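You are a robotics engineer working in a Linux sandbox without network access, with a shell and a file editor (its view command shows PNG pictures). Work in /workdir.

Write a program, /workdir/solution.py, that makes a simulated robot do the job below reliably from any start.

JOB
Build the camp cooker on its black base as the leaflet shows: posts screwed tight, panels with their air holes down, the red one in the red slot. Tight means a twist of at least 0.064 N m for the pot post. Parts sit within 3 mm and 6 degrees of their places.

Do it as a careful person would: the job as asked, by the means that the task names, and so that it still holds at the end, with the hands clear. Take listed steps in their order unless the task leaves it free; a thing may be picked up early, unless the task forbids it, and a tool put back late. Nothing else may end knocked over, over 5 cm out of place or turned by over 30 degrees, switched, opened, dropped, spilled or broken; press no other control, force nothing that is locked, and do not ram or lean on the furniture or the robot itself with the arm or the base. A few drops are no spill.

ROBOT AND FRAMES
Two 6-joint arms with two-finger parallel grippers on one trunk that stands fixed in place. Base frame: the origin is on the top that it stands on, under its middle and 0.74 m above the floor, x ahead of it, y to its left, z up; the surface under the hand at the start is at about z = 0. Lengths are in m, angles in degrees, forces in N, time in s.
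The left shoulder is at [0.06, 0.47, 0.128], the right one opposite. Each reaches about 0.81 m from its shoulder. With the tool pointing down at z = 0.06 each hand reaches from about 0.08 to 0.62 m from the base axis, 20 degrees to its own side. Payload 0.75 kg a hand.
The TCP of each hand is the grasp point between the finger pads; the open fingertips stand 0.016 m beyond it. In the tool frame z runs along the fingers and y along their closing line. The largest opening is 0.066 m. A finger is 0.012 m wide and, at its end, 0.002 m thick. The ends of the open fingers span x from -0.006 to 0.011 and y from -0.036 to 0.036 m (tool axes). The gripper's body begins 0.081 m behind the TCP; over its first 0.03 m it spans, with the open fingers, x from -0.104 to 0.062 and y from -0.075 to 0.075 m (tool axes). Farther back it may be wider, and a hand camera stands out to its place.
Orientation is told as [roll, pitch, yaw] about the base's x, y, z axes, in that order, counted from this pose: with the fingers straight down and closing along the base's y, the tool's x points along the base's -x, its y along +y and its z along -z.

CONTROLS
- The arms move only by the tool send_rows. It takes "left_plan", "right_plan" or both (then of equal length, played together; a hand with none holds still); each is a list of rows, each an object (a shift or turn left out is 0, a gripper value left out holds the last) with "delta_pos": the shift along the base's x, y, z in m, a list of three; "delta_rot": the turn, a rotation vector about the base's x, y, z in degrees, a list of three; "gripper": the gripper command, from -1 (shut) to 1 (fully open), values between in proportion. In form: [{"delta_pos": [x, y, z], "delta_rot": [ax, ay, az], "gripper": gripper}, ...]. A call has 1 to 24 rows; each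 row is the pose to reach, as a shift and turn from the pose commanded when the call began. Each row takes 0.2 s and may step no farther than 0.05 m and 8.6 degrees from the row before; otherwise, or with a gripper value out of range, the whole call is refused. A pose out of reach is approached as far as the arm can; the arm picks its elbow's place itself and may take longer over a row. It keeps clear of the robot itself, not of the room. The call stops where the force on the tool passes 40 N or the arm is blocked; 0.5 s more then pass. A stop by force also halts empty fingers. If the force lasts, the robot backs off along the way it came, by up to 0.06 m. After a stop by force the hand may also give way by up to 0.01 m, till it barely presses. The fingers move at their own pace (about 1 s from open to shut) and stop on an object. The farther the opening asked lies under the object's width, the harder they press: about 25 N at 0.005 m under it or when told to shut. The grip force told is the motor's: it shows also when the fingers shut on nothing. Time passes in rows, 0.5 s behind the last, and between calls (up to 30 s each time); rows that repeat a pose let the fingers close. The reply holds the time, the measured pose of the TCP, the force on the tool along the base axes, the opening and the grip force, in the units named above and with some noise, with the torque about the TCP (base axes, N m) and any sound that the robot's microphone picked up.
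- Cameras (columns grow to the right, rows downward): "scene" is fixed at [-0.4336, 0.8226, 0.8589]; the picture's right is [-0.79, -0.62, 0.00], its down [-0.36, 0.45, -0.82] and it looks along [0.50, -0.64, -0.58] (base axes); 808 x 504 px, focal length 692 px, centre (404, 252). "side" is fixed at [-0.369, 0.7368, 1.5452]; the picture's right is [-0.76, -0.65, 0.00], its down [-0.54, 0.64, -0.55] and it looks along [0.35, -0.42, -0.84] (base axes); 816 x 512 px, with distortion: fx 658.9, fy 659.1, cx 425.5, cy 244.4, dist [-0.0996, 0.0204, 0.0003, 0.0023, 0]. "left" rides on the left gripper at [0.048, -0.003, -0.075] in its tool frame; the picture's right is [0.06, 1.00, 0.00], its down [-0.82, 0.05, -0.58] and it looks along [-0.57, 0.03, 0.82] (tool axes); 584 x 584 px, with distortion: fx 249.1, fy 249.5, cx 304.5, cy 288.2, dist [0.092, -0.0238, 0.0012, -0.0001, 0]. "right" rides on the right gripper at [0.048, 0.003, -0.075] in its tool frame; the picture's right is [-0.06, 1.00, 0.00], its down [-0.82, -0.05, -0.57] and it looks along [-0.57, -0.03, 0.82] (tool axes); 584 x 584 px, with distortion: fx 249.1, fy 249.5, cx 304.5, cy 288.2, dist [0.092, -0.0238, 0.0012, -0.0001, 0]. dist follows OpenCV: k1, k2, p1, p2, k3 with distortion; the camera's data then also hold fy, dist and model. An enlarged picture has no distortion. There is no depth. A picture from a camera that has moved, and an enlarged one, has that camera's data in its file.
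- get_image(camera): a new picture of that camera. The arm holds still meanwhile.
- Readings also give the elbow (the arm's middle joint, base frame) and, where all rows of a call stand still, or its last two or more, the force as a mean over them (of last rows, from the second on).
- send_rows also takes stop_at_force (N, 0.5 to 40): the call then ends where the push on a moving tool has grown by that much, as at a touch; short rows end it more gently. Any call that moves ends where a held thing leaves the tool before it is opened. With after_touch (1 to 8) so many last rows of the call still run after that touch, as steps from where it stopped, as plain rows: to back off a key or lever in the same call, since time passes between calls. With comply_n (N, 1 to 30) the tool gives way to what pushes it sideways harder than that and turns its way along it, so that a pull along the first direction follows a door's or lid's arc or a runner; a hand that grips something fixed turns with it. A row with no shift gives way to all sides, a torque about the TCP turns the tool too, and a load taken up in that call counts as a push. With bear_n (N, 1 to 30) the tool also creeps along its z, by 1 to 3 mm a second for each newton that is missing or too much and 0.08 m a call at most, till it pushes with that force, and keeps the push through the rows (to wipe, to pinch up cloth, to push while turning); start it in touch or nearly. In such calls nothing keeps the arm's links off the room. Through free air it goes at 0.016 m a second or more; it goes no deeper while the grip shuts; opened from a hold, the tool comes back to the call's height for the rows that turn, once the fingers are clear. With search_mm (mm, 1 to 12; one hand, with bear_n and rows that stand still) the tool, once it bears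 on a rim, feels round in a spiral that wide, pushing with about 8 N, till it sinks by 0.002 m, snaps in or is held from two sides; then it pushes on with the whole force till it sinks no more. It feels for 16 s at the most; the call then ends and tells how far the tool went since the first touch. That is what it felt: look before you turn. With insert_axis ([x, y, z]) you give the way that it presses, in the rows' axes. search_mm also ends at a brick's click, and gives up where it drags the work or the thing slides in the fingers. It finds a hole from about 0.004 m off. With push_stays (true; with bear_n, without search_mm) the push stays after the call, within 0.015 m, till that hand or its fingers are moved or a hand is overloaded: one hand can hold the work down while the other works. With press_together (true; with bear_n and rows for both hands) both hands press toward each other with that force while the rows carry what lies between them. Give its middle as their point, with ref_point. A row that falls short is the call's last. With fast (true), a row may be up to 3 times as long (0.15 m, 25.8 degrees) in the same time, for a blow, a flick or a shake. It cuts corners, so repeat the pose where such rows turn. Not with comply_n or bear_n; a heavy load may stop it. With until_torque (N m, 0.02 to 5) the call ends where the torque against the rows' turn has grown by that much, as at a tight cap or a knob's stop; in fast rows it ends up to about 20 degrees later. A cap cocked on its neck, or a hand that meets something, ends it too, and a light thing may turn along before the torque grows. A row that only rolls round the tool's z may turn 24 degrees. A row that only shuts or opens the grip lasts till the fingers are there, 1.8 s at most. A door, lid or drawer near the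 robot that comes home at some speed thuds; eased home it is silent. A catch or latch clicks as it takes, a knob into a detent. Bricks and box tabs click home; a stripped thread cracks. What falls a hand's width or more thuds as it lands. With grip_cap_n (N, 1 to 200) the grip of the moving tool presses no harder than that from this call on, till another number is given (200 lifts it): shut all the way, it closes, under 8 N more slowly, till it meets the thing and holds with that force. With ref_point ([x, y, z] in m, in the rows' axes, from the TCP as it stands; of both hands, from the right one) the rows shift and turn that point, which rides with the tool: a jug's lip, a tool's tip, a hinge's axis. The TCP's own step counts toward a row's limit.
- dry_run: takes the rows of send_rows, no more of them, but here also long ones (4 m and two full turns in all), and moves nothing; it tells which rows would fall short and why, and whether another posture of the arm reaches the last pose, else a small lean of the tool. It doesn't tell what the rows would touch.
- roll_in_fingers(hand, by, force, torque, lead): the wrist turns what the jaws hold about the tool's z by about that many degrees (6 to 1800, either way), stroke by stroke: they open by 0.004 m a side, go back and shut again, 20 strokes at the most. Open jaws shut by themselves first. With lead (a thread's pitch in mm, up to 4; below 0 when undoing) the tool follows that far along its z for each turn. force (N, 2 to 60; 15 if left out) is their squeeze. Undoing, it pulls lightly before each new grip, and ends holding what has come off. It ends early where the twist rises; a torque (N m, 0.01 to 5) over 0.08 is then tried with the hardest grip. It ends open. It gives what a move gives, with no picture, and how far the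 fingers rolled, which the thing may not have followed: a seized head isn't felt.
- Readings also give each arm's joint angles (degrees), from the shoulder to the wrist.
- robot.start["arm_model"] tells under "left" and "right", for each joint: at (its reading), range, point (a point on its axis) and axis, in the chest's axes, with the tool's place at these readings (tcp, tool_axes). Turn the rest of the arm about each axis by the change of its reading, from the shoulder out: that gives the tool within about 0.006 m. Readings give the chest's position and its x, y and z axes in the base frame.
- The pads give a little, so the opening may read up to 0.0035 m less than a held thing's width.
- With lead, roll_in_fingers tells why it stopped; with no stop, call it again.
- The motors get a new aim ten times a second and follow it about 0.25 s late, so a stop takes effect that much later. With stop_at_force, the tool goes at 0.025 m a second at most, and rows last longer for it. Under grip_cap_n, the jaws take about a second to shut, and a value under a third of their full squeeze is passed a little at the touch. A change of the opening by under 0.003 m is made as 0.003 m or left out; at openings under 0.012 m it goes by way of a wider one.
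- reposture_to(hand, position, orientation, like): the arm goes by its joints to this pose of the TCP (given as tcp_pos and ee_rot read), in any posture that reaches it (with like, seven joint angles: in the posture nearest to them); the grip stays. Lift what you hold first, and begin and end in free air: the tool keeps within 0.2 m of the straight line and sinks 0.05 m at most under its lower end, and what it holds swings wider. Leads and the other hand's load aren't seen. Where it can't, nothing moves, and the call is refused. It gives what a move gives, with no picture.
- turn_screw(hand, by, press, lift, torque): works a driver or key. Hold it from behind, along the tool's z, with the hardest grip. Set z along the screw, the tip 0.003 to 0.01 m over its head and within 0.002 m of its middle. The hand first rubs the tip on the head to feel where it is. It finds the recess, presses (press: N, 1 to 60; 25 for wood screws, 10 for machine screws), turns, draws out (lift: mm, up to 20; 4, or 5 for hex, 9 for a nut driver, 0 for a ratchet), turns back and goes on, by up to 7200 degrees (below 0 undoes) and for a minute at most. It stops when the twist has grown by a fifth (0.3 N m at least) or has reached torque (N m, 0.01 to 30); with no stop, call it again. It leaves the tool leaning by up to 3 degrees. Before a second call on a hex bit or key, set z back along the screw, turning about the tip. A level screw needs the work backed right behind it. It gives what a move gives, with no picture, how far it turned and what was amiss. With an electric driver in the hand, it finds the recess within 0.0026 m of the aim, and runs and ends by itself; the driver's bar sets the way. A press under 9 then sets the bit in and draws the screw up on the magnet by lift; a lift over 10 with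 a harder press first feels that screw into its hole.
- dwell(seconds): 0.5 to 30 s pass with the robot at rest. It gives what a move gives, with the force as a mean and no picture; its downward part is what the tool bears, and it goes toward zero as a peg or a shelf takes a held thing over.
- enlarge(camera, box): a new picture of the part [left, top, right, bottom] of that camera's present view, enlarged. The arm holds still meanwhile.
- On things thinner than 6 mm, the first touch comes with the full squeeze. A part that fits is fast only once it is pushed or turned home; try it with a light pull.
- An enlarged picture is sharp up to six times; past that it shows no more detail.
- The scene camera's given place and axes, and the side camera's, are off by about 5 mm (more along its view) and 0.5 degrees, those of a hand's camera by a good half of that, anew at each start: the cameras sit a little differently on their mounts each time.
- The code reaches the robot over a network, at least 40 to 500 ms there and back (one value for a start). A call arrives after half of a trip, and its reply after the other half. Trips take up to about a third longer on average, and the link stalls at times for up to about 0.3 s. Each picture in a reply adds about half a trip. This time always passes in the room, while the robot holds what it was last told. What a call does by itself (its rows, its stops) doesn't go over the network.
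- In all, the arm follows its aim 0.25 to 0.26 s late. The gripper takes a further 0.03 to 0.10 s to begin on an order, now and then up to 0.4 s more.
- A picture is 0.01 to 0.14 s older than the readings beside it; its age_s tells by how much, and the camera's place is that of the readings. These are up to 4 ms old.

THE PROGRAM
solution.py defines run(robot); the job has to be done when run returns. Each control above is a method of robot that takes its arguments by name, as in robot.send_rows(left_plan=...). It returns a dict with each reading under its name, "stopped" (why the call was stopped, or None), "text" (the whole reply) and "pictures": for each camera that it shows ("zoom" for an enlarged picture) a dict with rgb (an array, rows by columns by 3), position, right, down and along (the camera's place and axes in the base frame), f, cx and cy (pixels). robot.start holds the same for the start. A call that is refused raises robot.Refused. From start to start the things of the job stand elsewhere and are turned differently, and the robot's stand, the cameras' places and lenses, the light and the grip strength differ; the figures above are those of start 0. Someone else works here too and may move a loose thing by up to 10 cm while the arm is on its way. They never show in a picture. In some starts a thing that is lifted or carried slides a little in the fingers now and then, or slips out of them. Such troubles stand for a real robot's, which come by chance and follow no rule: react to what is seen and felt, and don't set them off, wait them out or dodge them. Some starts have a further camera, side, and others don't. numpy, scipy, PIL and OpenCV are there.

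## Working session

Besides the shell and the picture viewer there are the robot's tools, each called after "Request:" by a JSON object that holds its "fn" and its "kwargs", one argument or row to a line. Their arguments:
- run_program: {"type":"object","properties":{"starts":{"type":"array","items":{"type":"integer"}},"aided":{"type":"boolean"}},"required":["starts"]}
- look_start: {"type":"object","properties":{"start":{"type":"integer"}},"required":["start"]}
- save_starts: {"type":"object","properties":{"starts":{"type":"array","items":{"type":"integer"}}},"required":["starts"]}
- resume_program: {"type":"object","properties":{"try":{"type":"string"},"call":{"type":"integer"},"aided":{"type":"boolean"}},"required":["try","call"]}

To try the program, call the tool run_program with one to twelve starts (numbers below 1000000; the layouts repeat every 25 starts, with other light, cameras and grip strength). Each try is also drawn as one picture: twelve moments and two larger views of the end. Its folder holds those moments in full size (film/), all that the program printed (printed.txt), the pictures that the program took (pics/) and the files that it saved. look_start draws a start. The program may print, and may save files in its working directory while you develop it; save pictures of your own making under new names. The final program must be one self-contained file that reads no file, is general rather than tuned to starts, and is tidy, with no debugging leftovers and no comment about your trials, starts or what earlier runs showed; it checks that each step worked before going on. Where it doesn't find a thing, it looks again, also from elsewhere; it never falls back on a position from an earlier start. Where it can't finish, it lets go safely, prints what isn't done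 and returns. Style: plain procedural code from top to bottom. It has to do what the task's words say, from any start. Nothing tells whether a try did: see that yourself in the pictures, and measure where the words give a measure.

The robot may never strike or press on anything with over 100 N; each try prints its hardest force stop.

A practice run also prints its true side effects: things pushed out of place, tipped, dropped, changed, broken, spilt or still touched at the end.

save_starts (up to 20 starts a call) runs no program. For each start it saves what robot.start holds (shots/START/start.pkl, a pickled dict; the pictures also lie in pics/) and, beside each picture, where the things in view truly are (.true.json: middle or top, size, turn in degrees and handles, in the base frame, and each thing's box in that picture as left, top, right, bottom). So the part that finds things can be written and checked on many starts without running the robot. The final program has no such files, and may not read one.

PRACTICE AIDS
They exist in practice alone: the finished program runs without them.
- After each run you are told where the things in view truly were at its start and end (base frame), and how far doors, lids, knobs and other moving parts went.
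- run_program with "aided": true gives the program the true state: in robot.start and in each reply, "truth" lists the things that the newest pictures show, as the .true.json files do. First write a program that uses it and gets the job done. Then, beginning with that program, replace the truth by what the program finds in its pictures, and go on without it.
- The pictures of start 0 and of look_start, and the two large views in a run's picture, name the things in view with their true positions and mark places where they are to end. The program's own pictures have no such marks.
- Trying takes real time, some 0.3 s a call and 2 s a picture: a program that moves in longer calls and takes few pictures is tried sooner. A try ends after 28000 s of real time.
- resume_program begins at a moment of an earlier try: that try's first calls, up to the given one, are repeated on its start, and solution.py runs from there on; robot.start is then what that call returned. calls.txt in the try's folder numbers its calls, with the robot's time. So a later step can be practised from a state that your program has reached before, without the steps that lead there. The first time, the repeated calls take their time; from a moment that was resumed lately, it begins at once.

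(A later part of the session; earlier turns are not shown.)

```bash
cd /workdir && ls && wc -l src/* dev/*.py && cat dev/wrap.py && cat dev/build.sh && cat dev/e18.py
```

```text
dev
pics
runs
shots
solution.py
src
start0
tmp
    30 src/00_head.py
    81 src/10_geom.py
   219 src/20_arm.py
   311 src/30_see.py
   151 src/40_cal.py
   147 src/50_plan.py
   122 src/55_find.py
   232 src/60_move.py
   113 src/70_job.py
    48 src/parts.py
  1453 dev/core.py
    27 dev/droop.py
    20 dev/e1.py
    26 dev/e10.py
    39 dev/e11.py
    39 dev/e12.py
    48 dev/e13.py
    48 dev/e14.py
    50 dev/e15.py
    63 dev/e16.py
    11 dev/e17.py
    53 dev/e18.py
    36 dev/e2.py
    19 dev/e3.py
    35 dev/e4.py
    24 dev/e5.py
    29 dev/e6.py
    20 dev/e7.py
    41 dev/e8.py
    57 dev/e9.py
    41 dev/fitarm.py
    42 dev/fitbase.py
    26 dev/fitbase2.py
    14 dev/fitbase3.py
    62 dev/fitfing.py
     8 dev/fits.py
    62 dev/geo.py
    38 dev/kin.py
    30 dev/off.py
    32 dev/planchk.py
    18 dev/replay.py
    39 dev/trace.py
   124 dev/vis0.py
    69 dev/wrap.py
    17 dev/x1.py
    35 dev/x2.py
    14 dev/x3.py
    44 dev/xlib.py
  4307 total
# ======== development wrapper
import pickle, time, os, traceback
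np.set_printoptions(precision=2,suppress=True,linewidth=220)
S6=np.array([1e3,1e3,1e3,57.296,57.296,57.296])
LOG=[]; TRUTH={}; NFIT=[0]; DEV=SimpleNamespace(draw=True,save=True,nview=0)
class Proxy:
    def __init__(s,r): s._r=r; s.start=r.start; s.Refused=r.Refused; s.n=0; s.truth=r.start.get('truth')
    def __getattr__(s,name):
        def f(**k):
            r=getattr(s._r,name)(**k); s.n+=1
            if r.get('truth') is not None: s.truth=r['truth']
            LOG.append(dict(n=s.n,name=name,args=k,r={a:b for a,b in r.items() if a!='pictures'}))
            ex=[t for t in r['text'].split('\n') if t.split(':')[0] not in r and 'times;' not in t and t!='taken']
            if ex or r['stopped']: print(f'   [{s.n} {name}]',r['stopped'],ex)
            return r
        return f
def truth(name,near=None):
    T=[t for t in cell.robot.truth or [] if name in t['name']]
    if near is not None: T=sorted(T,key=lambda t:norm(np.array(t['centre'])-near))[:1]
    return [(t['centre'],t['yaw'],t['tilt']) for t in T]
T0={}
def to_world(p):
    b=T0['cooker base'][0]; return apply(cell.base@inv(shift(b['centre'][0],b['centre'][1],MAT)@spin((b['yaw']+90)*DEG)),p)
def calib_report(arm):
    u=arm.unknowns; print(arm.hand,'base',untwist(cell.base)*S6,'stand',u[:6]*S6,'zero',u[6:12]/DEG,'sag',u[12:18]/DEG,'mount',u[18:]*S6)
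    R=np.array([untwist(inv(s.base)@inv(true_tool(arm,s.joints)@true_mount(arm))@cell.base)*S6 for s in arm.sightings])
    print('   n',len(R),'res rms',np.sqrt((R**2).mean(0)),'max',abs(R).max(0))
def packview(v): return dict(hand=v.arm.hand,joints=v.joints,opening=v.opening,dist=v.dist,fx=v.fx,fy=v.fy,cx=v.cx,cy=v.cy,tool=v.tool,camera=v.camera,id=v.id,parts=[(p.thing.name,pose_of(p)) for p in cell.parts])
VIEWS={}; FITS=[]
_mv=make_view
def make_view(arm,picture):
    v=_mv(arm,picture); DEV.nview+=1; v.id=DEV.nview; v.rgb=picture['rgb']; v.call=cell.robot.n; VIEWS[v.id]=dict(packview(v),call=v.call,truth=cell.robot.truth,base=cell.base)
    if DEV.save: cv2.imwrite(f'v{v.id:03d}.png',picture['rgb'][:,:,::-1])
    return v
def overlay(v,thing,pose,img=None,col=(0,255,0)):
    img=v.rgb[:,:,::-1].copy() if img is None else img; E=showing(v,thing,pose)
    if len(E):
        for u in edge_spots(v,pose,E)[0]: cv2.circle(img,(int(u[0]*16),int(u[1]*16)),18,col,-1,cv2.LINE_AA,4)
    return img
_fp=fit_pose
def fit_pose(views,thing,pose,doubt,reaches=(8,5,3,2),prior=None,**k):
    f=_fp(views,thing,pose,doubt,reaches,prior,**k); NFIT[0]+=1
    FITS.append(dict(n=NFIT[0],views=[packview(v) for v in views],pivot=k.get('pivot'),thing=thing.name,pose0=pose,prior=prior,doubt=doubt,pose=f.pose,share=f.share,count=f.count))
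    if DEV.draw: print(f'      fit{NFIT[0]} c{cell.robot.n} v{[v.id for v in views]} {thing.name} share {f.share:.2f} n {f.count} at',f.pose[:3,3]*1e3,f'tilt {tilt_of(f.pose)/DEG:.1f} d',gap(pose if prior is None else prior,f.pose)*S6)
    return f
def dev_run(robot,body):
    t0=time.time(); c0=time.process_time()
    for t in robot.start.get('truth') or []: T0.setdefault(t['name'],[]).append(t)
    try: body(Proxy(robot))
    except Exception: traceback.print_exc(file=__import__('sys').stdout)
    print('real',round(time.time()-t0),'cpu',round(time.process_time()-c0))
    pickle.dump(dict(log=LOG,views=VIEWS,fits=FITS,extra=getattr(DEV,'extra',None),start={a:b for a,b in robot.start.items() if a!='pictures'}),open('log.pkl','wb'))
def checkpoint(name,**more):
    keep={k:v for k,v in vars(cell).items() if k not in('robot','reading')}
    for a in cell.arms: a.lens.rgb=None; a.lens.slopes={}; a.lens.image=np.zeros(a.lens.image.shape[:2]+(0,),np.float32)
    class P(pickle.Pickler):
        def persistent_id(s,o):
            if isinstance(o,SimpleNamespace) and hasattr(o,'edges') and hasattr(o,'hulls'): return o.name
    with open(f'ck_{name}.pkl','wb') as f: P(f).dump(dict(cell=keep,n=cell.robot.n,T0=T0,more=more,nview=DEV.nview))
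    print(f'## checkpoint {name} at call {cell.robot.n} clock {cell.reading["clock"]}')
def restore(robot):
    import base64,io,zlib
    class U(pickle.Unpickler):
        def persistent_load(s,n): return [t for t in globals().values() if isinstance(t,SimpleNamespace) and hasattr(t,'hulls') and t.name==n][0]
    d=U(io.BytesIO(zlib.decompress(base64.b64decode(CK)))).load()
    vars(cell).update(d['cell']); cell.robot=robot; robot.n=d['n']; T0.clear(); T0.update(d['T0']); DEV.nview=d['nview']; take_reading(robot.start)
    return d['more']
def state(arm,tag=''):
    T=true_tool(arm); print(f'  {tag} c{cell.robot.n} t{cell.reading["clock"]} {arm.hand} at',T[:3,3]*1e3,'open',round(arm.opening*1e3,1),'grip',cell.reading[arm.hand+'_finger_force'],'F',arm.force,'M',cell.reading[arm.hand+'_moment'])
#!/bin/bash
# usage: build.sh [experiment [checkpoint]]  -> solution.py
cd /workdir
python3 - "$@" <<'Q'
import sys,glob,os,base64,zlib
parts=sorted(glob.glob('src/[0-9]*.py'))
t=''.join(open(f).read() for f in parts)
t=t.replace('#PARTS\n',open('src/parts.py').read())
open('dev/core.py','w').write(t)
if len(sys.argv)>1:
    t+='\nCK=%r\n'%(base64.b64encode(zlib.compress(open(sys.argv[2],'rb').read())).decode() if len(sys.argv)>2 else None)
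    t+=open('dev/wrap.py').read()+open('dev/trace.py').read()+open(sys.argv[1]).read()
open('solution.py','w').write(t.rstrip()+'\n')
Q
python3 -c "import ast;ast.parse(open('/workdir/solution.py').read())"
def lean(arm,seat,tag=''):
    sight_base(arm); pose=sight_standing(arm,TALL_PANEL,cell.base@seat,0,[])
    if pose is None: say(tag,'not seen'); return None
    p=inv(cell.base)@pose; out=unit(np.r_[seat[:2,3],0]); top=apply(p,[0,0,.085])-apply(seat,[0,0,.085])
    T=[t for t in cell.robot.truth if 'tall' in t['name'] and t['foot_top_z'][0]>0.015]
    B=[t for t in cell.robot.truth if t['name']=='cooker base']; tt=None
    if T and B:
        Bp=shift(*B[0]['centre'][:2],MAT)@spin((B[0]['yaw']+90)*DEG); tt=min(T,key=lambda t:norm(apply(inv(Bp),t['centre'])[:2]-seat[:2,3]))['tilt']
    yaw=wrap(bearing(p[:3,0])-bearing(seat[:3,0]),np.pi)/DEG
    print(f'LEAN {tag} {now()} top out {top@out*1e3:.2f} along {top@seat[:3,0]*1e3:.1f} yaw {yaw:.2f} truth {tt}')
    return p
def held_goal(seat,hold,b,t,p,h):
    out=unit(np.r_[seat[:2,3],0]); pad=apply(seat@inv(hold),PAD)
    R=frame(turn([0,0,t*DEG])@turn(np.cross(out,[0,0,1])*b*DEG))
    return cell.base@shift(*(pad+out*p*MM+[0,0,h*MM]))@R@shift(*-pad)@seat@inv(hold)
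def trial(plan,part,name,phases):
    arm=plan.arm; seat=plan.seat; out=unit(np.r_[seat[:2,3],0])
    if part.carrier=='base':
        pose=pose_of(part); goal=righted(pose@shift(z=.07))@shift(z=-.07)@plan.grip
        set_opening(arm,0.022); creep(arm,goal,learn=.5); settle(arm,goal)
        x,y,z=apply(inv(true_tool(arm))@goal,PAD)-PAD
        set_opening(arm,0,grip_cap_n=200); part.pose,part.carrier=shift(x,0,z)@inv(plan.grip),arm.hand
        creep(arm,held_goal(seat,part.pose,0,0,0,5),learn=.5); sight_base(arm); sight_held(arm,part)
    hist=[]
    for b,t,p,h in phases:
        g=held_goal(seat,part.pose,b,t,p,h); creep(arm,g,learn=0.5 if h>1 else 0)
        if h>1: settle(arm,g,PAD,0.8*MM,4)
        e=apply(inv(cell.base)@true_tool(arm),PAD)-apply(seat@inv(part.pose),PAD); hist.append(f'p {e@out*1e3:.1f} h {e[2]*1e3:.1f} Fz {arm.force[2]:.0f}')
    v=look(arm,apply(pose_of(part),TALL_PANEL.edges[:,:3]))
    set_opening(arm,0.02); here=true_tool(arm)
    e=apply(inv(cell.base)@here,PAD)-apply(seat@inv(part.pose),PAD); hist.append(f'open p {e@out*1e3:.1f}')
    part.pose,part.carrier=seat,'base'
    creep(arm,shift(z=.03)@cell.base@seat@plan.grip,pace=.008)
    p=lean(arm,seat,f'{name:8s} v{v.id} '+' | '.join(hist))
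    if p is None: raise Trouble('lost')
    part.pose=p; return p
S={'centre':[(0,0,0,3),(0,0,0,-2)],'twist':[(0,5,0,3),(0,5,0,-2)],'twisthang':[(0,5,0,2)],'bank':[(4,0,1.5,3),(4,0,1.5,-2)],'bankhang':[(4,0,2,2)],'hang':[(0,0,2.5,2)]}
def body(robot):
    prepare(robot); arm=cell.left; done=[]
    for ang,names in ((60,list(S)*2+['bankhang']),(120,list(S)+['twist']),(0,['bank']),(180,['twisthang'])):
        loose=[p for p in cell.parts if p.thing is TALL_PANEL and p.seat is None and p.pose is not None]
        if not loose: break
        part=min(loose,key=lambda p:p.pose[1,3]); plan=plan_move(part,slot(ang),[arm])
        if plan is None: continue
        take(plan,part); put(plan,part)
        for n in names:
            trial(plan,part,n,S[n])
        part.seat=plan.seat; done.append((ang,plan))
    for k in range(6):
        for ang,plan in done:
            carry(arm,shift(z=.04)@cell.base@plan.seat@plan.grip); lean(arm,plan.seat,f'watch{ang}')
        for _ in range(2): take_reading(robot.dwell(seconds=30))
def run(robot): dev_run(robot,body)
```

```bash
cd /workdir && cat src/00_head.py src/10_geom.py src/20_arm.py
```

```text
"""Builds the camp cooker with two soft arms, guided by the hand cameras."""
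from types import SimpleNamespace

import cv2
import numpy as np
from numpy.linalg import inv, norm
from scipy.spatial import ConvexHull
from scipy.spatial.transform import Rotation

MM = 0.001
DEG = np.pi / 180
FINGERS_DOWN = np.diag([-1.0, 1.0, -1.0])
JOINTS = [0, 1, 3, 4, 5, 6]
WIDEST = 0.066
TIP = 0.0166
PAD = np.array([0.003, 0, 0.010])
MAT = 0.009
TRUNK = 0.05

cell = SimpleNamespace()


class Trouble(Exception):
    """A step did not work."""


class Lost(Trouble):
    """A part is not where it was: somebody has moved it, or it has slipped out of the fingers."""


# ---------------------------------------------------------------- geometry


def turn(vector):
    """Rotation matrix of a rotation vector."""
    return cv2.Rodrigues(np.array(vector, float))[0]


def frame(rotation=None, origin=(0, 0, 0)):
    pose = np.eye(4)
    pose[:3, 3] = origin
    if rotation is not None:
        pose[:3, :3] = rotation
    return pose


def shift(x=0.0, y=0.0, z=0.0):
    return frame(origin=(x, y, z))


def spin(angle):
    """A turn about z."""
    return frame(turn([0, 0, angle]))


def twist(six):
    return frame(turn(six[3:]), six[:3])


def untwist(pose):
    return np.r_[pose[:3, 3], Rotation.from_matrix(pose[:3, :3]).as_rotvec()]


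def gap(pose, goal):
    """Shift and turn, about the world's axes, that lead from pose to goal."""
    return np.r_[goal[:3, 3] - pose[:3, 3], Rotation.from_matrix(goal[:3, :3] @ pose[:3, :3].T).as_rotvec()]


def apply(pose, points):
    return np.asarray(points) @ pose[:3, :3].T + pose[:3, 3]


def unit(vector):
    return vector / (norm(vector, axis=-1, keepdims=True) + 1e-12)


def wrap(angle, period=2 * np.pi):
    return (angle + period / 2) % period - period / 2


def bearing(vector):
    return np.arctan2(vector[1], vector[0])


def tilt_of(pose):
    return np.arccos(np.clip(pose[2, 2], -1, 1))


def spread(*values):
    """Six standard deviations from millimetres and degrees, given as (shift, turn) or all six."""
    values = np.repeat(values, 6 // len(values))
    return values * [MM, MM, MM, DEG, DEG, DEG]


def righted(pose, axis=(0, 0, 1)):
    """The pose turned the shortest way, about its origin, so that its z lies along the axis."""
    cross = np.cross(pose[:3, 2], axis)
    angle = np.arctan2(norm(cross), pose[:3, 2] @ axis)
    return frame(turn(unit(cross) * angle) @ pose[:3, :3], pose[:3, 3])


def hand_pose(point, heading, lean=0.0, bank=0.0):
    """Fingers down, the camera looking toward the heading; lean swings the fingertips that way."""
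    return frame(turn([0, 0, heading]) @ turn([0, -lean, 0]) @ turn([bank, 0, 0]) @ FINGERS_DOWN, point)


def jacobian(function, x):
    value = function(x)
    return value, np.array([(function(x + 1e-5 * e) - value) / 1e-5 for e in np.eye(len(x))]).T


# ---------------------------------------------------------------- the arms

# Unknowns of an arm: its stand (6), joint zeros (6), sag under weight (6), camera mount (6).
UNKNOWN_SPREAD = np.r_[spread(4, 4, 4, 0.8, 0.8, 1.0), np.array([1.5, 1, 1, 3, 3, 4]) * DEG,
                       np.array([0.001, 0.15, 0.25, 0.8, 0.8, 0.001]) * DEG, spread(3, 0.25)]
# How far a motor's aim has to lead its joint before the joint moves.
STICTION = np.array([0.25, 0.62, 0.3, 0.05, 0.03, 0.2]) * DEG
# How far a joint hangs behind its motor's aim for each newton metre of weight.
DROOP = np.array([0, 0.18, 0.13, 0.8, 0.8, 0]) * DEG


def reported_tool(reading, hand):
    rotation = Rotation.from_euler("xyz", reading[hand + "_ee_rot"], degrees=True).as_matrix()
    return frame(rotation @ FINGERS_DOWN, reading[hand + "_tcp_pos"])


def reported_camera(picture):
    axes = Rotation.from_matrix(np.c_[picture["right"], picture["down"], picture["along"]])
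    return frame(axes.as_matrix(), picture["position"])


def new_arm(start, hand):
    model = start["arm_model"][hand]
    chest = np.array(start["chest position"])
    tool_axes = Rotation.from_matrix(np.array(model["tool_axes"]).T).as_matrix()
    arm = SimpleNamespace(
        hand=hand, zero=np.radians(model["at"])[JOINTS], limits=np.radians(model["range"])[JOINTS],
        points=np.array(model["point"])[JOINTS] + chest, axes=unit(np.array(model["axis"])[JOINTS]),
        tool_at_zero=frame(tool_axes, model["tcp"] + chest), unknowns=np.zeros(24), sightings=[],
        doubt=UNKNOWN_SPREAD.copy(), mount_seen=None, mount=inv(reported_tool(start, hand)) @ reported_camera(start["pictures"][hand]))
    arm.shoulder, arm.clockwise = arm.points[1], np.sign(arm.axes[5] @ tool_axes[:, 2])
    arm.joints, arm.lead, arm.bias = arm.zero.copy(), np.zeros(6), np.zeros(6)
    level = frame(FINGERS_DOWN, chain(arm, aim_for(arm, arm.joints))[0][:3, 3])
    arm.aim = solve_joints(arm, level, arm.joints, nominal=True)
    return arm


def chain(arm, joints):
    """Nominal tool pose, with every joint's axis and a point on it."""
    pose, axes, points = np.eye(4), [], []
    for axis, point, angle in zip(arm.axes, arm.points, joints - arm.zero):
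        axes.append(pose[:3, :3] @ axis)
        points.append(apply(pose, point))
        rotation = turn(axis * angle)
        pose = pose @ frame(rotation, point - rotation @ point)
    return pose @ arm.tool_at_zero, np.array(axes), np.array(points)


def motion_matrix(arm, joints, point=None):
    """Shift of a point riding on the tool, and the tool's turn, per turn of each joint."""
    pose, axes, points = chain(arm, joints)
    return np.r_[np.cross(axes, (pose[:3, 3] if point is None else point) - points).T, axes.T]


def weight_torques(arm, joints):
    pose, axes, points = chain(arm, joints)
    links = [(1, 8.0, (points[1] + points[2]) / 2), (2, 7.0, (points[2] + points[4]) / 2),
             (5, 9.0, apply(pose, [0, 0, -0.12]))]
    torques = np.zeros(6)
    for last, weight, centre in links:
        lever = centre - points
        torques[:last + 1] += (weight * (axes[:, 1] * lever[:, 0] - axes[:, 0] * lever[:, 1]))[:last + 1]
    return torques


def true_tool(arm, joints=None, unknowns=None, torques=None):
    """Where the tool really is at these motor angles."""
    joints = arm.joints if joints is None else joints
    unknowns = arm.unknowns if unknowns is None else unknowns
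    torques = weight_torques(arm, joints) if torques is None else torques
    stand = shift(*arm.shoulder) @ twist(unknowns[:6]) @ shift(*-arm.shoulder)
    return stand @ chain(arm, joints + unknowns[6:12] + unknowns[12:18] * torques)[0]


def true_mount(arm, unknowns=None):
    return twist((arm.unknowns if unknowns is None else unknowns)[18:]) @ arm.mount


def solve_joints(arm, goal, joints, nominal=False):
    """Motor angles that bring the tool to the goal, or None."""
    joints = np.array(joints, float)
    for _ in range(30):
        error = gap(chain(arm, joints)[0] if nominal else true_tool(arm, joints), goal)
        if np.abs(error).max() < 1e-5:
            return joints
        step = np.linalg.solve(motion_matrix(arm, joints), error)
        joints += step * min(1.0, 0.4 / np.abs(step).max())
    return None


def has_room(arm, joints, elbow):
    """Whether every joint is clear of its stops, and the elbow bent by so many degrees and not swung far out."""
    low, high = arm.limits.T + np.array([[5, 45, elbow - 2, 5, 4, 6], [-5, -4, -10, -5, -4, -6]]) * DEG
    if joints is None or np.any(joints < low) or np.any(joints > high):
        return False
    return abs(chain(arm, joints)[2][2, 1]) < abs(arm.shoulder[1]) + 0.115


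def posture(arm, goal, elbow=19):
    """Motor angles for the goal, or None."""
    outward = bearing(goal[:3, 3] - goal[:3, 2] * 0.2 - arm.shoulder)
    guess = np.array([0, 20, 65, 0, 95, 0]) * DEG
    guess[0] = arm.zero[0] + arm.axes[0, 2] * wrap(outward - bearing(arm.points[4] - arm.shoulder))
    pose, axes, _ = chain(arm, guess)
    guess[5] = wrap(gap(pose, righted(goal, pose[:3, 2]))[3:] @ axes[5])
    joints = solve_joints(arm, goal, guess)
    if joints is not None:
        joints[5] = wrap(joints[5])
    return joints if has_room(arm, joints, elbow) else None


def take_reading(reading):
    """Notes a reply; the joints are taken from their own readings and the tool's pose together."""
    cell.reading = reading
    for arm in cell.arms:
        rough = np.radians(reading[arm.hand + "_joint angles"])[JOINTS]
        weights = 1 / spread(0.07, 0.04)
        error = gap(chain(arm, rough)[0], reported_tool(reading, arm.hand))
        slopes = np.r_[weights[:, None] * motion_matrix(arm, rough), np.eye(6) / (0.06 * DEG)]
        arm.joints = rough + np.linalg.lstsq(slopes, np.r_[weights * error, np.zeros(6)], rcond=None)[0]
        arm.opening = reading[arm.hand + "_gripper_width"]
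        arm.force = np.array(reading[arm.hand + "_contact_force"])


def aim_for(arm, joints):
    """What the motors have to be told for the joints to rest at these angles."""
    return joints - DROOP * weight_torques(arm, joints) + arm.lead + arm.bias


def send_path(arm, path, learn=1.0, **options):
    """Takes the joints along the path, leading each motor by its friction. Tells whether all rows ran."""
    aims, previous = [], arm.joints
    for joints in path:
        arm.lead = np.clip(arm.lead + STICTION * (joints - previous) / (0.04 * DEG), -STICTION, STICTION)
        aims.append(aim_for(arm, joints))
        previous = joints
    for first in range(0, len(aims), 24):
        origin, batch = chain(arm, arm.aim)[0], aims[first:first + 24]
        steps = [gap(origin, chain(arm, aim)[0]) for aim in batch]
        rows = [{"delta_pos": s[:3].tolist(), "delta_rot": np.degrees(s[3:]).tolist()} for s in steps]
        reading = cell.robot.send_rows(**{arm.hand + "_plan": rows}, **options)
        take_reading(reading)
        arm.aim = batch[-1]
        if reading["stopped"]:
            resume_aim(arm, reading)
            return False
    arm.bias = arm.bias + learn * (path[-1] - arm.joints)
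    return True


def resume_aim(arm, reading):
    """Works out where a stopped call has left the motors' aim."""
    arm.lead = np.zeros(6)
    if "measured" in reading["stopped"]:
        arm.bias = DROOP * weight_torques(arm, arm.joints)
    arm.aim = aim_for(arm, arm.joints)
    if "left the tool" in reading["stopped"]:
        raise Lost("a part slipped out of the %s hand" % arm.hand)


def straight_path(arm, start, goal, pace):
    """Motor angles along as straight a line of the tool as the arm allows, eased at both ends."""
    poses = [chain(arm, start + (goal - start) * t)[0] for t in np.linspace(0, 1, 5)]
    length, swing = sum(norm(gap(a, b).reshape(2, 3), axis=1) for a, b in zip(poses, poses[1:]))
    count = int(1.6 * max(length / pace, swing / (7 * DEG))) + 2
    shares = 0.5 - 0.5 * np.cos(np.pi * np.arange(1, count + 1) / count)
    curved = start + (goal - start) * shares[:, None]
    for straightness in (1, 0.6, 0.3):
        path = []
        for t, joints in zip(shares, curved):
            pose = chain(arm, joints)[0]
            pose[:3, 3] += straightness * (poses[0][:3, 3] * (1 - t) + poses[-1][:3, 3] * t - pose[:3, 3])
            path.append(solve_joints(arm, pose, joints, nominal=True))
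        if all(has_room(arm, joints, 16) for joints in path):
            return path
    return list(curved)


def travel(arm, *goals, pace=0.04):
    """Moves through the poses in free air, to within some millimetres."""
    path = [arm.joints]
    for goal in goals:
        joints = posture(arm, goal)
        if joints is None:
            raise Trouble("the %s hand cannot reach %s" % (arm.hand, goal[:3, 3].round(3)))
        path += straight_path(arm, path[-1], joints, pace)
    if not send_path(arm, path[1:]):
        raise Trouble("the %s hand was stopped on its way" % arm.hand)


def settle(arm, goal, point=PAD, within=1.2 * MM, tries=3):
    """Nudges the tool onto the goal in free air; a point riding on it counts most. The wrist does the finest part."""
    weights = np.array([1, 1, 0.5, 0.06, 0.06, 0.04])
    for _ in range(tries):
        error = gap(true_tool(arm) @ shift(*point), goal @ shift(*point))
        if not within < norm(weights * error) < 0.015:
            break
        motion = motion_matrix(arm, arm.joints, apply(chain(arm, arm.joints)[0], point))
        step = np.linalg.solve(motion, error)
        free = np.abs(step) > np.array([0.08, 0.12, 0.12, 0, 0, 0]) * DEG
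        step[~free] = 0
        step[free] = np.linalg.lstsq(weights[:, None] * motion[:, free], weights * error, rcond=None)[0]
        send_path(arm, [arm.joints + step * share for share in (0.6, 1)], np.array([1, 1, 1, 0.6, 0.5, 0.8]) * free)


def creep(arm, goal, learn=1.0, pace=0.005, **options):
    """A slow, straight move near things. Tells whether it ran to its end."""
    joints = solve_joints(arm, goal, arm.joints)
    if not has_room(arm, joints, 14):
        raise Trouble("the %s hand cannot reach %s" % (arm.hand, goal[:3, 3].round(3)))
    return send_path(arm, straight_path(arm, arm.joints, joints, pace), learn, **options)


def set_opening(arm, width, **options):
    """Opens or shuts the fingers and waits for them."""
    row = {"gripper": float(np.clip(2 * width / WIDEST - 1, -1, 1))}
    take_reading(cell.robot.send_rows(**{arm.hand + "_plan": [row, row, row]}, **options))
```

```bash
cd /workdir && cat src/30_see.py src/parts.py
```

```text
# ---------------------------------------------------------------- shapes
# An edge sample is a row: point (3), direction (3), and which side is brighter (+1, -1, or 0 for either).


def line(start, end, count, bright=0):
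    start, end = np.array(start, float), np.array(end, float)
    points = start + (end - start) * ((np.arange(count) + 0.5) / count)[:, None]
    return np.c_[points, np.tile(unit(end - start), (count, 1)), np.full(count, bright)]


def circle(radius, z, count, centre=(0, 0), bright=0):
    a = 2 * np.pi * (np.arange(count) + 0.5) / count
    return np.c_[centre[0] + radius * np.cos(a), centre[1] + radius * np.sin(a), np.full(count, z),
                 -np.sin(a), np.cos(a), np.zeros(count), np.full(count, bright)]


def moved(pose, edges):
    return np.c_[apply(pose, edges[:, :3]), edges[:, 3:6] @ pose[:3, :3].T, edges[:, 6]]


def flanks(low, high, eye, count):
    """The two outline lines of a cone, given by (radius, z) at its ends, as seen from the eye."""
    radius_at_eye = low[0] + (high[0] - low[0]) * (eye[2] - low[1]) / (high[1] - low[1])
    cosine = radius_at_eye / (np.hypot(eye[0], eye[1]) + 1e-9)
    if abs(cosine) >= 0.97:
        return np.zeros((0, 7))
    angles = bearing(eye) + np.array([1, -1]) * np.arccos(cosine)
    return np.concatenate([line(*[(r * np.cos(a), r * np.sin(a), z) for r, z in (low, high)], count) for a in angles])


def behind_hull(planes, points, eye):
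    """Which points a convex solid hides from the eye."""
    height, rate = points @ planes[:, :3].T + planes[:, 3], (eye - points) @ planes[:, :3].T
    crossing = -height / np.where(np.abs(rate) < 1e-12, 1e-12, rate)
    enters = np.where(rate < 0, crossing, 0).max(1)
    leaves = np.where(rate >= 0, crossing, 1).min(1)
    return np.maximum(enters, 0.004) < leaves


def behind_lathe(profile, points, eye):
    """Which points a surface of revolution, given as (radius, z) corners, hides from the eye."""
    ray = eye - points
    hidden = np.zeros(len(points), bool)
    for (r0, z0), (r1, z1) in zip(profile[:-1], profile[1:]):
        if abs(z1 - z0) < 1e-9:
            t = (z0 - points[:, 2]) / (ray[:, 2] + 1e-12)
            radius = norm(points[:, :2] + t[:, None] * ray[:, :2], axis=1)
            hidden |= (t > 0.004) & (t < 1) & (radius > min(r0, r1)) & (radius < max(r0, r1))
            continue
        slope = (r1 - r0) / (z1 - z0)
        radius, growth = r0 + slope * (points[:, 2] - z0), slope * ray[:, 2]
        a = (ray[:, :2] ** 2).sum(1) - growth ** 2 + 1e-15
        b = (points[:, :2] * ray[:, :2]).sum(1) - radius * growth
        square = b * b - a * ((points[:, :2] ** 2).sum(1) - radius ** 2)
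        for side in (1, -1):
            t = (-b + side * np.sqrt(np.abs(square))) / a
            z = points[:, 2] + t * ray[:, 2]
            hidden |= (square > 1e-13) & (t > 0.004) & (t < 1) & (z > min(z0, z1)) & (z < max(z0, z1))
    return hidden


def shape(name, edges, profile=(), cones=(), hulls=(), handle=()):
    """A thing's marked edges, the cones and the round handle whose outlines show, and the solids that hide what lies behind."""
    return SimpleNamespace(name=name, edges=np.concatenate(edges), profile=np.array(profile) * MM, cones=np.array(cones) * MM,
                           hulls=[np.unique(ConvexHull(h).equations.round(7), axis=0) for h in hulls], handle=np.array(handle) * MM)


def hidden_by(thing, pose, points, eye):
    points, eye = apply(inv(pose), points), apply(inv(pose), eye)
    hidden = behind_lathe(thing.profile, points, eye)
    for planes in thing.hulls:
        hidden |= behind_hull(planes, points, eye)
    return hidden


def own_edges(thing, eye):
    """The edge samples of a thing that show from an eye given in the thing's frame."""
    outline = [flanks(low, high, eye, max(3, int((high[1] - low[1]) / 0.003))) for low, high in thing.cones]
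    for a, b in zip(thing.handle, thing.handle[1:]):
        aside = 0.003 * unit(np.cross(b - a, eye - a))
        outline += [line(a + aside, b + aside, 4), line(a - aside, b - aside, 4)]
    edges = np.concatenate([thing.edges] + outline)
    return edges[~hidden_by(thing, np.eye(4), edges[:, :3], eye)]


def finger_shape(side):
    """One finger, its pad at y = 0."""
    def at(*corners):
        return np.array(corners) * [MM, side * MM, MM]
    edges = [line(*at((7.5, 0.22, 16.63), (-1.0, 0.18, 16.59)), 10, -side),
             line(*at((8.29, 3.12, 16), (17.0, 21.3, -26.7)), 15, side),
             line(*at((-1.54, 0.18, 16.59), (-25.16, 6.82, -47.8)), 18, -side)]
    wedge = at((10.5, 0.6, 17.2), (-2.2, 0.6, 17.2), (10.5, 4, 17.2), (-2.2, 4, 17.2),
               (26, 5.5, -45), (-29, 6, -55), (22, 30, -42), (-29, 30, -55))
    root = at((29, 5.5, -45), (29, 38, -45), (36, 6, -56), (36, 38, -56), (-29, 6, -50), (-29, 38, -50),
              (25, 6, -80), (25, 60, -80), (-29, 6, -80), (-29, 60, -80))
    return shape("finger", edges, hulls=[wedge, root])


def base_shape():
    """The base, its red slot toward -x: the bright tops of the slots, the pan's seat and the studs."""
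    edges = [circle(0.03400, 0.0149, 48, bright=-1), circle(0.03685, 0.0149, 48, bright=1)]
    for k in range(6):
        slot = [line((x, -0.037, 0.022), (x, 0.037, 0.022), 14, bright)
                for x, bright in ((0.07234, -1), (0.07463, 1), (0.08139, -1), (0.08362, 1))]
        if k != 3:
            slot += [line((0.074, side * y, 0.022), (0.083, side * y, 0.022), 3, side * bright)
                     for y, bright in ((0.04057, 1), (0.04186, -1)) for side in (1, -1)]
        edges.append(moved(spin(k * 60 * DEG), np.concatenate(slot)))
    edges += [circle(0.002, 0.019, 8, spin(k * 120 * DEG)[:2, 0] * STUD_RADIUS, 1) for k in range(3)]
    return shape("base", edges)


STUD_RADIUS = 0.047
SLOT_RADIUS = 0.078
PLATE = 0.010
FINGERS = {side: finger_shape(side) for side in (1, -1)}
BASE = base_shape()

#PARTS

# ---------------------------------------------------------------- seeing


def pixels(view, points):
    """Picture coordinates of points given in the camera's frame."""
    depth = np.maximum(points[..., 2], 1e-3)
    x, y = points[..., 0] / depth, points[..., 1] / depth
    if view.dist is not None:
        k1, k2, p1, p2, k3 = view.dist
        r = np.minimum(x * x + y * y, 3.0)
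        grow = 1 + r * (k1 + r * (k2 + r * k3))
        x, y = x * grow + 2 * p1 * x * y + p2 * (r + 2 * x * x), y * grow + p1 * (r + 2 * y * y) + 2 * p2 * x * y
    return np.stack([view.fx * x + view.cx, view.fy * y + view.cy], -1)


def in_picture(view, spots, margin=4):
    return np.all((spots > margin) & (spots < np.array(view.image.shape[1::-1]) - 1 - margin), axis=-1)


def sample(image, spots, border=cv2.BORDER_CONSTANT):
    spots = np.clip(spots, -9999, 9999).astype(np.float32)
    return cv2.remap(image, spots[..., 0], spots[..., 1], cv2.INTER_LINEAR, borderMode=border)


def redness(view, points):
    colour = np.median(sample(view.image, pixels(view, apply(inv(view.camera), points))[None])[0], 0)
    return (colour[0] - colour[1]) / (colour[0] + 20)


def make_view(arm, picture):
    exact = solve_joints(arm, reported_camera(picture) @ inv(arm.mount), arm.joints, nominal=True)
    arm.joints = arm.joints if exact is None else exact
    view = SimpleNamespace(
        arm=arm, joints=arm.joints.copy(), opening=arm.opening, slopes={},
        image=cv2.GaussianBlur(picture["rgb"].astype(np.float32), (0, 0), 0.7), dist=picture.get("dist"),
        fx=picture["f"], fy=picture.get("fy", picture["f"]), cx=picture["cx"] - 0.5, cy=picture["cy"] - 0.5)
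    place_view(view)
    return view


def place_view(view):
    view.tool = true_tool(view.arm, view.joints)
    view.camera = view.tool @ true_mount(view.arm)


def look(arm, points=None, margin=12):
    """A picture from the hand's camera, enlarged round the points if they are given."""
    if points is not None:
        points = apply(inv(true_tool(arm) @ true_mount(arm)), points)
        spots = pixels(arm.lens, points)
        size = arm.lens.image.shape[0]
        low, high = np.clip(spots.min(0) - margin, 0, size), np.clip(spots.max(0) + margin, 0, size)
        half = max((high - low).max() / 2, size / 11, arm.lens.fx * 0.048 / norm(points.mean(0)))
        if half < 0.45 * size:
            centre = np.clip((low + high) / 2, half, size - half)
            box = np.r_[centre - half, centre + half].tolist()
            return make_view(arm, cell.robot.enlarge(camera=arm.hand, box=box)["pictures"]["zoom"])
    return make_view(arm, cell.robot.get_image(camera=arm.hand)["pictures"][arm.hand])


def in_the_way(view, points, thing, pose):
    """Which world points on a thing at this pose are hidden by the fingers or by the other parts."""
    others = [(FINGERS[side], view.tool @ shift(y=side * view.opening / 2)) for side in (1, -1)]
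    for part in cell.parts:
        place = pose_of(part)
        if place is not None and (part.thing is not thing or norm(place[:3, 3] - pose[:3, 3]) > 0.025):
            others.append((part.thing, place))
    hidden = np.zeros(len(points), bool)
    for other, place in others:
        hidden |= hidden_by(other, place, points, view.camera[:3, 3])
    return hidden


def pose_of(part):
    """A part's pose in the world, whether it lies loose, is held or sits on the base; None if it is not known."""
    if part.pose is None or part.carrier is None:
        return part.pose
    return (cell.base if part.carrier == "base" else true_tool(getattr(cell, part.carrier))) @ part.pose


def floor_under(point):
    return MAT + PLATE * (norm((point - cell.base[:3, 3])[:2]) < 0.095)


def showing(view, thing, pose):
    """The edge samples of a thing at this pose that the view should show."""
    edges = own_edges(thing, apply(inv(pose), view.camera[:3, 3]))
    points = apply(pose, edges[:, :3])
    seen = in_picture(view, pixels(view, apply(inv(view.camera), points)))
    if thing.name != "finger":
        seen &= ~in_the_way(view, points, thing, pose)
    if thing.name.endswith("panel") and tilt_of(pose) < 30 * DEG:
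        seen &= points[:, 2] > floor_under(pose[:3, 3]) + 0.013
    return edges[seen]


def edge_spots(view, poses, edges):
    """Places and normals in the picture of edge samples, for one pose or a stack of poses."""
    to_camera = inv(view.camera) @ poses
    axes = np.swapaxes(to_camera[..., :3, :3], -1, -2)
    points = edges[:, :3] @ axes + to_camera[..., None, :3, 3]
    spots = pixels(view, points)
    along = unit(pixels(view, points + 1e-4 * edges[:, 3:6] @ axes) - spots)
    return spots, np.stack([along[..., 1], -along[..., 0]], -1)


def nearest_edges(view, spots, normals, bright, reach):
    """How far along each normal the picture has an edge; NaN where it has none."""
    steps = np.arange(-reach - 1, reach + 1.01, 0.5)
    across = spots[:, None] + steps[:, None] * normals[:, None]
    along = (normals[:, ::-1] * [-1.5, 1.5])[:, None]
    profile = sum(sample(view.image, across + k * along, cv2.BORDER_REPLICATE) for k in (-1, 0, 1)) / 3
    change, steps = profile[:, 2:] - profile[:, :-2], steps[1:-1]
    strength = np.sqrt((change ** 2).mean(2)) * (bright[:, None] * change.mean(2) >= 0)
    before, here, after = strength[:, :-2], strength[:, 1:-1], strength[:, 2:]
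    merit = ((here >= after) & (here > before) & (here > 2.5)) * np.sqrt(here) * np.exp(-1.4 * (steps[1:-1] / reach) ** 2)
    best = np.arange(len(spots)), merit.argmax(1)
    refined = 0.25 * (before[best] - after[best]) / np.minimum(before[best] - 2 * here[best] + after[best], -1e-6)
    return np.where(merit[best] > 0, steps[1:-1][best[1]] + refined, np.nan)


def fit_pose(views, thing, pose, doubt, reaches=(8, 5, 3, 2), prior=None, pivot=np.eye(4)):
    """Draws a thing's edges onto those in the views. doubt is the spread round the prior, in the pivot's axes."""
    anchor, back = (pose if prior is None else prior) @ pivot, inv(pivot)
    x, information = untwist(inv(anchor) @ pose @ pivot), np.diag(doubt ** -2.0)
    misses, expected = np.zeros(0), 0
    for reach in reaches:
        pose, matches, expected = anchor @ twist(x) @ back, [], 0
        for view in views:
            edges = showing(view, thing, pose)
            expected += len(edges)
            if len(edges):
                spots, normals = edge_spots(view, pose, edges)
                offsets = nearest_edges(view, spots, normals, edges[:, 6], reach)
                found = np.isfinite(offsets)
                matches.append((view, edges[found, :3], (spots + offsets[:, None] * normals)[found], normals[found]))
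        if sum(len(match[1]) for match in matches) < 6:
            return SimpleNamespace(pose=pose, share=0.0, count=0, covariance=np.diag(doubt ** 2))

        def errors(y):
            trial = anchor @ twist(y) @ back
            return np.concatenate([((pixels(view, apply(inv(view.camera) @ trial, points)) - goals) * normals).sum(1)
                                   for view, points, goals, normals in matches])
        misses, slopes = jacobian(errors, x)
        step = np.zeros(6)
        for scale in np.geomspace(reach, max(0.5, reach / 6), 6):
            weights = 1 / (1 + ((misses + slopes @ step) / scale) ** 2) ** 2
            information = slopes.T @ (slopes * weights[:, None]) + np.diag(doubt ** -2.0)
            step = -np.linalg.solve(information, slopes.T @ (weights * misses) + x / doubt ** 2)
        x, misses = x + step, misses + slopes @ step
    count = int((np.abs(misses) < 0.6 * reaches[-1]).sum())
    return SimpleNamespace(pose=anchor @ twist(x) @ back, share=count / expected, count=count, covariance=inv(information))


def slope_map(view, blur):
    """Per pixel, the colour slope of the channel that changes most, levelled off toward length one."""
    if blur not in view.slopes:
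        image = cv2.GaussianBlur(view.image, (0, 0), blur)
        dx, dy = cv2.Sobel(image, cv2.CV_32F, 1, 0) * blur / 8, cv2.Sobel(image, cv2.CV_32F, 0, 1) * blur / 8
        channel = (dx * dx + dy * dy).argmax(2)[..., None]
        slope = np.dstack([np.take_along_axis(d, channel, 2) for d in (dx, dy)])
        view.slopes[blur] = slope / (norm(slope, axis=2, keepdims=True) + 5)
    return view.slopes[blur]


def agreement(view, poses, edges, blur):
    """For each of a stack of poses, how well the picture's slopes cross the edges (0 to 1)."""
    spots, normals = edge_spots(view, poses, edges)
    slopes = sample(slope_map(view, blur), spots)
    crossing = (slopes * normals).sum(-1)
    either = np.abs(crossing) - np.abs((slopes * normals[..., ::-1] * [1, -1]).sum(-1))
    return np.where(edges[:, 6] == 0, either, crossing * edges[:, 6]).mean(-1)


def search_pose(views, thing, pose, span, blur=1.5, tries=2000, pivot=np.eye(4)):
    """The pose within the span, in the pivot's axes, whose edges agree best with the views."""
    shown = [(view, showing(view, thing, pose)) for view in views]
    shown = [(view, moved(inv(pivot), edges[::len(edges) // 130 + 1])) for view, edges in shown if len(edges)]
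    dice = np.random.default_rng(0)
    trials = np.r_[np.zeros((1, 6)), dice.uniform(-1, 1, (tries, 6)) * span]
    for scatter in (0.2, 0.12, 0.07, 0.04, 0.02, 0.0):
        poses = np.tile(np.eye(4), (len(trials), 1, 1))
        poses[:, :3, :3], poses[:, :3, 3] = Rotation.from_rotvec(trials[:, 3:]).as_matrix(), trials[:, :3]
        merit = sum((len(edges) * agreement(view, pose @ pivot @ poses, edges, blur) for view, edges in shown),
                    np.zeros(len(trials)))
        best = trials[np.argsort(-merit, kind="stable")[:15]]
        trials = np.r_[best, np.repeat(best, 30, 0) + dice.normal(size=(450, 6)) * span * scatter]
    return pose @ pivot @ twist(best[0]) @ inv(pivot)



def lathe(name, circles, profile, cones, handle=()):
    """A round part from its marked circles, its cross-section and the cones that show an outline, in millimetres."""
    edges = [circle(r * MM, z * MM, int(12 + r)) for r, z in circles]
    return shape(name, edges, profile, cones, handle=handle)


def ring_shape():
    edges, tabs = [circle(0.056, 0.0038, 60), circle(0.028, 0.0038, 40)], []
    for k in range(3):
        edges.append(circle(0.0037, 0.0038, 14, spin(k * 120 * DEG)[:2, 0] * STUD_RADIUS))
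        tab = [line((x, -0.01, 0.022), (x, 0.01, 0.022), 6) for x in (0.0505, 0.0531)]
        tab += [line((x, y, 0.005), (x, y, 0.021), 4) for x in (0.0505, 0.0531) for y in (-0.01, 0.01)]
        place = spin((60 + k * 120) * DEG)
        edges.append(moved(place, np.concatenate(tab)))
        tabs.append(apply(place, [(x, y, z) for x in (0.0506, 0.053) for y in (-0.0099, 0.0099) for z in (0, 0.0219)]))
    return shape("ring", edges, [(28.1, 3.7), (55.9, 3.7)], hulls=tabs)


def panel_shape(name, height):
    """A panel in its xz plane. Seen edge-on it is placed by the short edges across its corners, so these weigh much."""
    outline = np.array([(-38, 0, 0), (-38, 0, height - 5), (-33, 0, height), (33, 0, height), (38, 0, height - 5), (38, 0, 0)]) * MM
    half = np.array([0, MM, 0])
    edges = [line(a + side * half, b + side * half, count)
             for a, b, count in zip(outline, outline[1:], (8, 2, 14, 2, 8)) for side in (1, -1)]
    edges += [line(corner - 0.6 * half, corner + 0.6 * half, 8) for corner in outline]
    core = (outline - [0, 0, height * MM / 2]) * 0.997 + [0, 0, height * MM / 2]
    return shape(name, edges, hulls=[np.r_[core - 0.9 * half, core + 0.9 * half]])


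POST = lathe("post", [(7.45, 0), (7.45, 11), (7.27, 70), (1.8, 83)],
             [(0, 0), (7.35, 0), (7.35, 69.5), (7.17, 69.9), (2.9, 69.9), (2.9, 80), (1.7, 82.9), (0, 82.9)],
             [((7.45, 0), (7.45, 69.5)), ((3, 70), (3, 80))])
PAN = lathe("pan", [(33.6, 2.4), (33.6, 16), (32.3, 16), (32.3, 2.4)],
            [(0, 2.3), (33.5, 2.3), (33.5, 15.9), (32.4, 15.9), (32.4, 2.3)], [((33.6, 2.4), (33.6, 16))])
STOVE = lathe("stove", [(29.2, 5.5), (29.2, 25.3), (23.5, 43.8), (19.1, 39)],
              [(0, 0), (25, 0), (29.1, 5.5), (29.1, 25.3), (28, 31), (22, 41), (22.5, 43.5), (21.9, 43.5), (19.4, 38.9), (0, 38.9)],
              [((29.2, 5.5), (29.2, 25.3))])
COVER = lathe("cover", [(18.5, 1.9), (6, 1.9), (5.35, 17)],
              [(0, 0), (18.4, 0), (18.4, 1.8), (5.9, 1.8), (5.9, 16), (0, 16)], [((6, 1.9), (6, 16))])
RING = ring_shape()
TALL_PANEL = panel_shape("tall panel", 85)
RED_PANEL = panel_shape("red panel", 45)
POT = lathe("pot", [(41, 1), (41, 70), (39.5, 70), (39.5, 2)],
            [(0, 1.9), (40.9, 0.9), (40.9, 69.9), (39.6, 69.9), (39.6, 1.9)], [((41, 1), (41, 70))],
            [(-43, 0, 58.5), (-53, 0, 59), (-61, 0, 55), (-66, 0, 47), (-66.5, 0, 38)])
LID = lathe("lid", [(43, 10), (8.5, 13.5), (7.8, 30)],
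            [(0, 0), (38, 0), (38, 8), (42.9, 8), (42.9, 9.9), (8.4, 13.4), (8.4, 29), (0, 29)], [((8.5, 13.5), (8.5, 29))])
```

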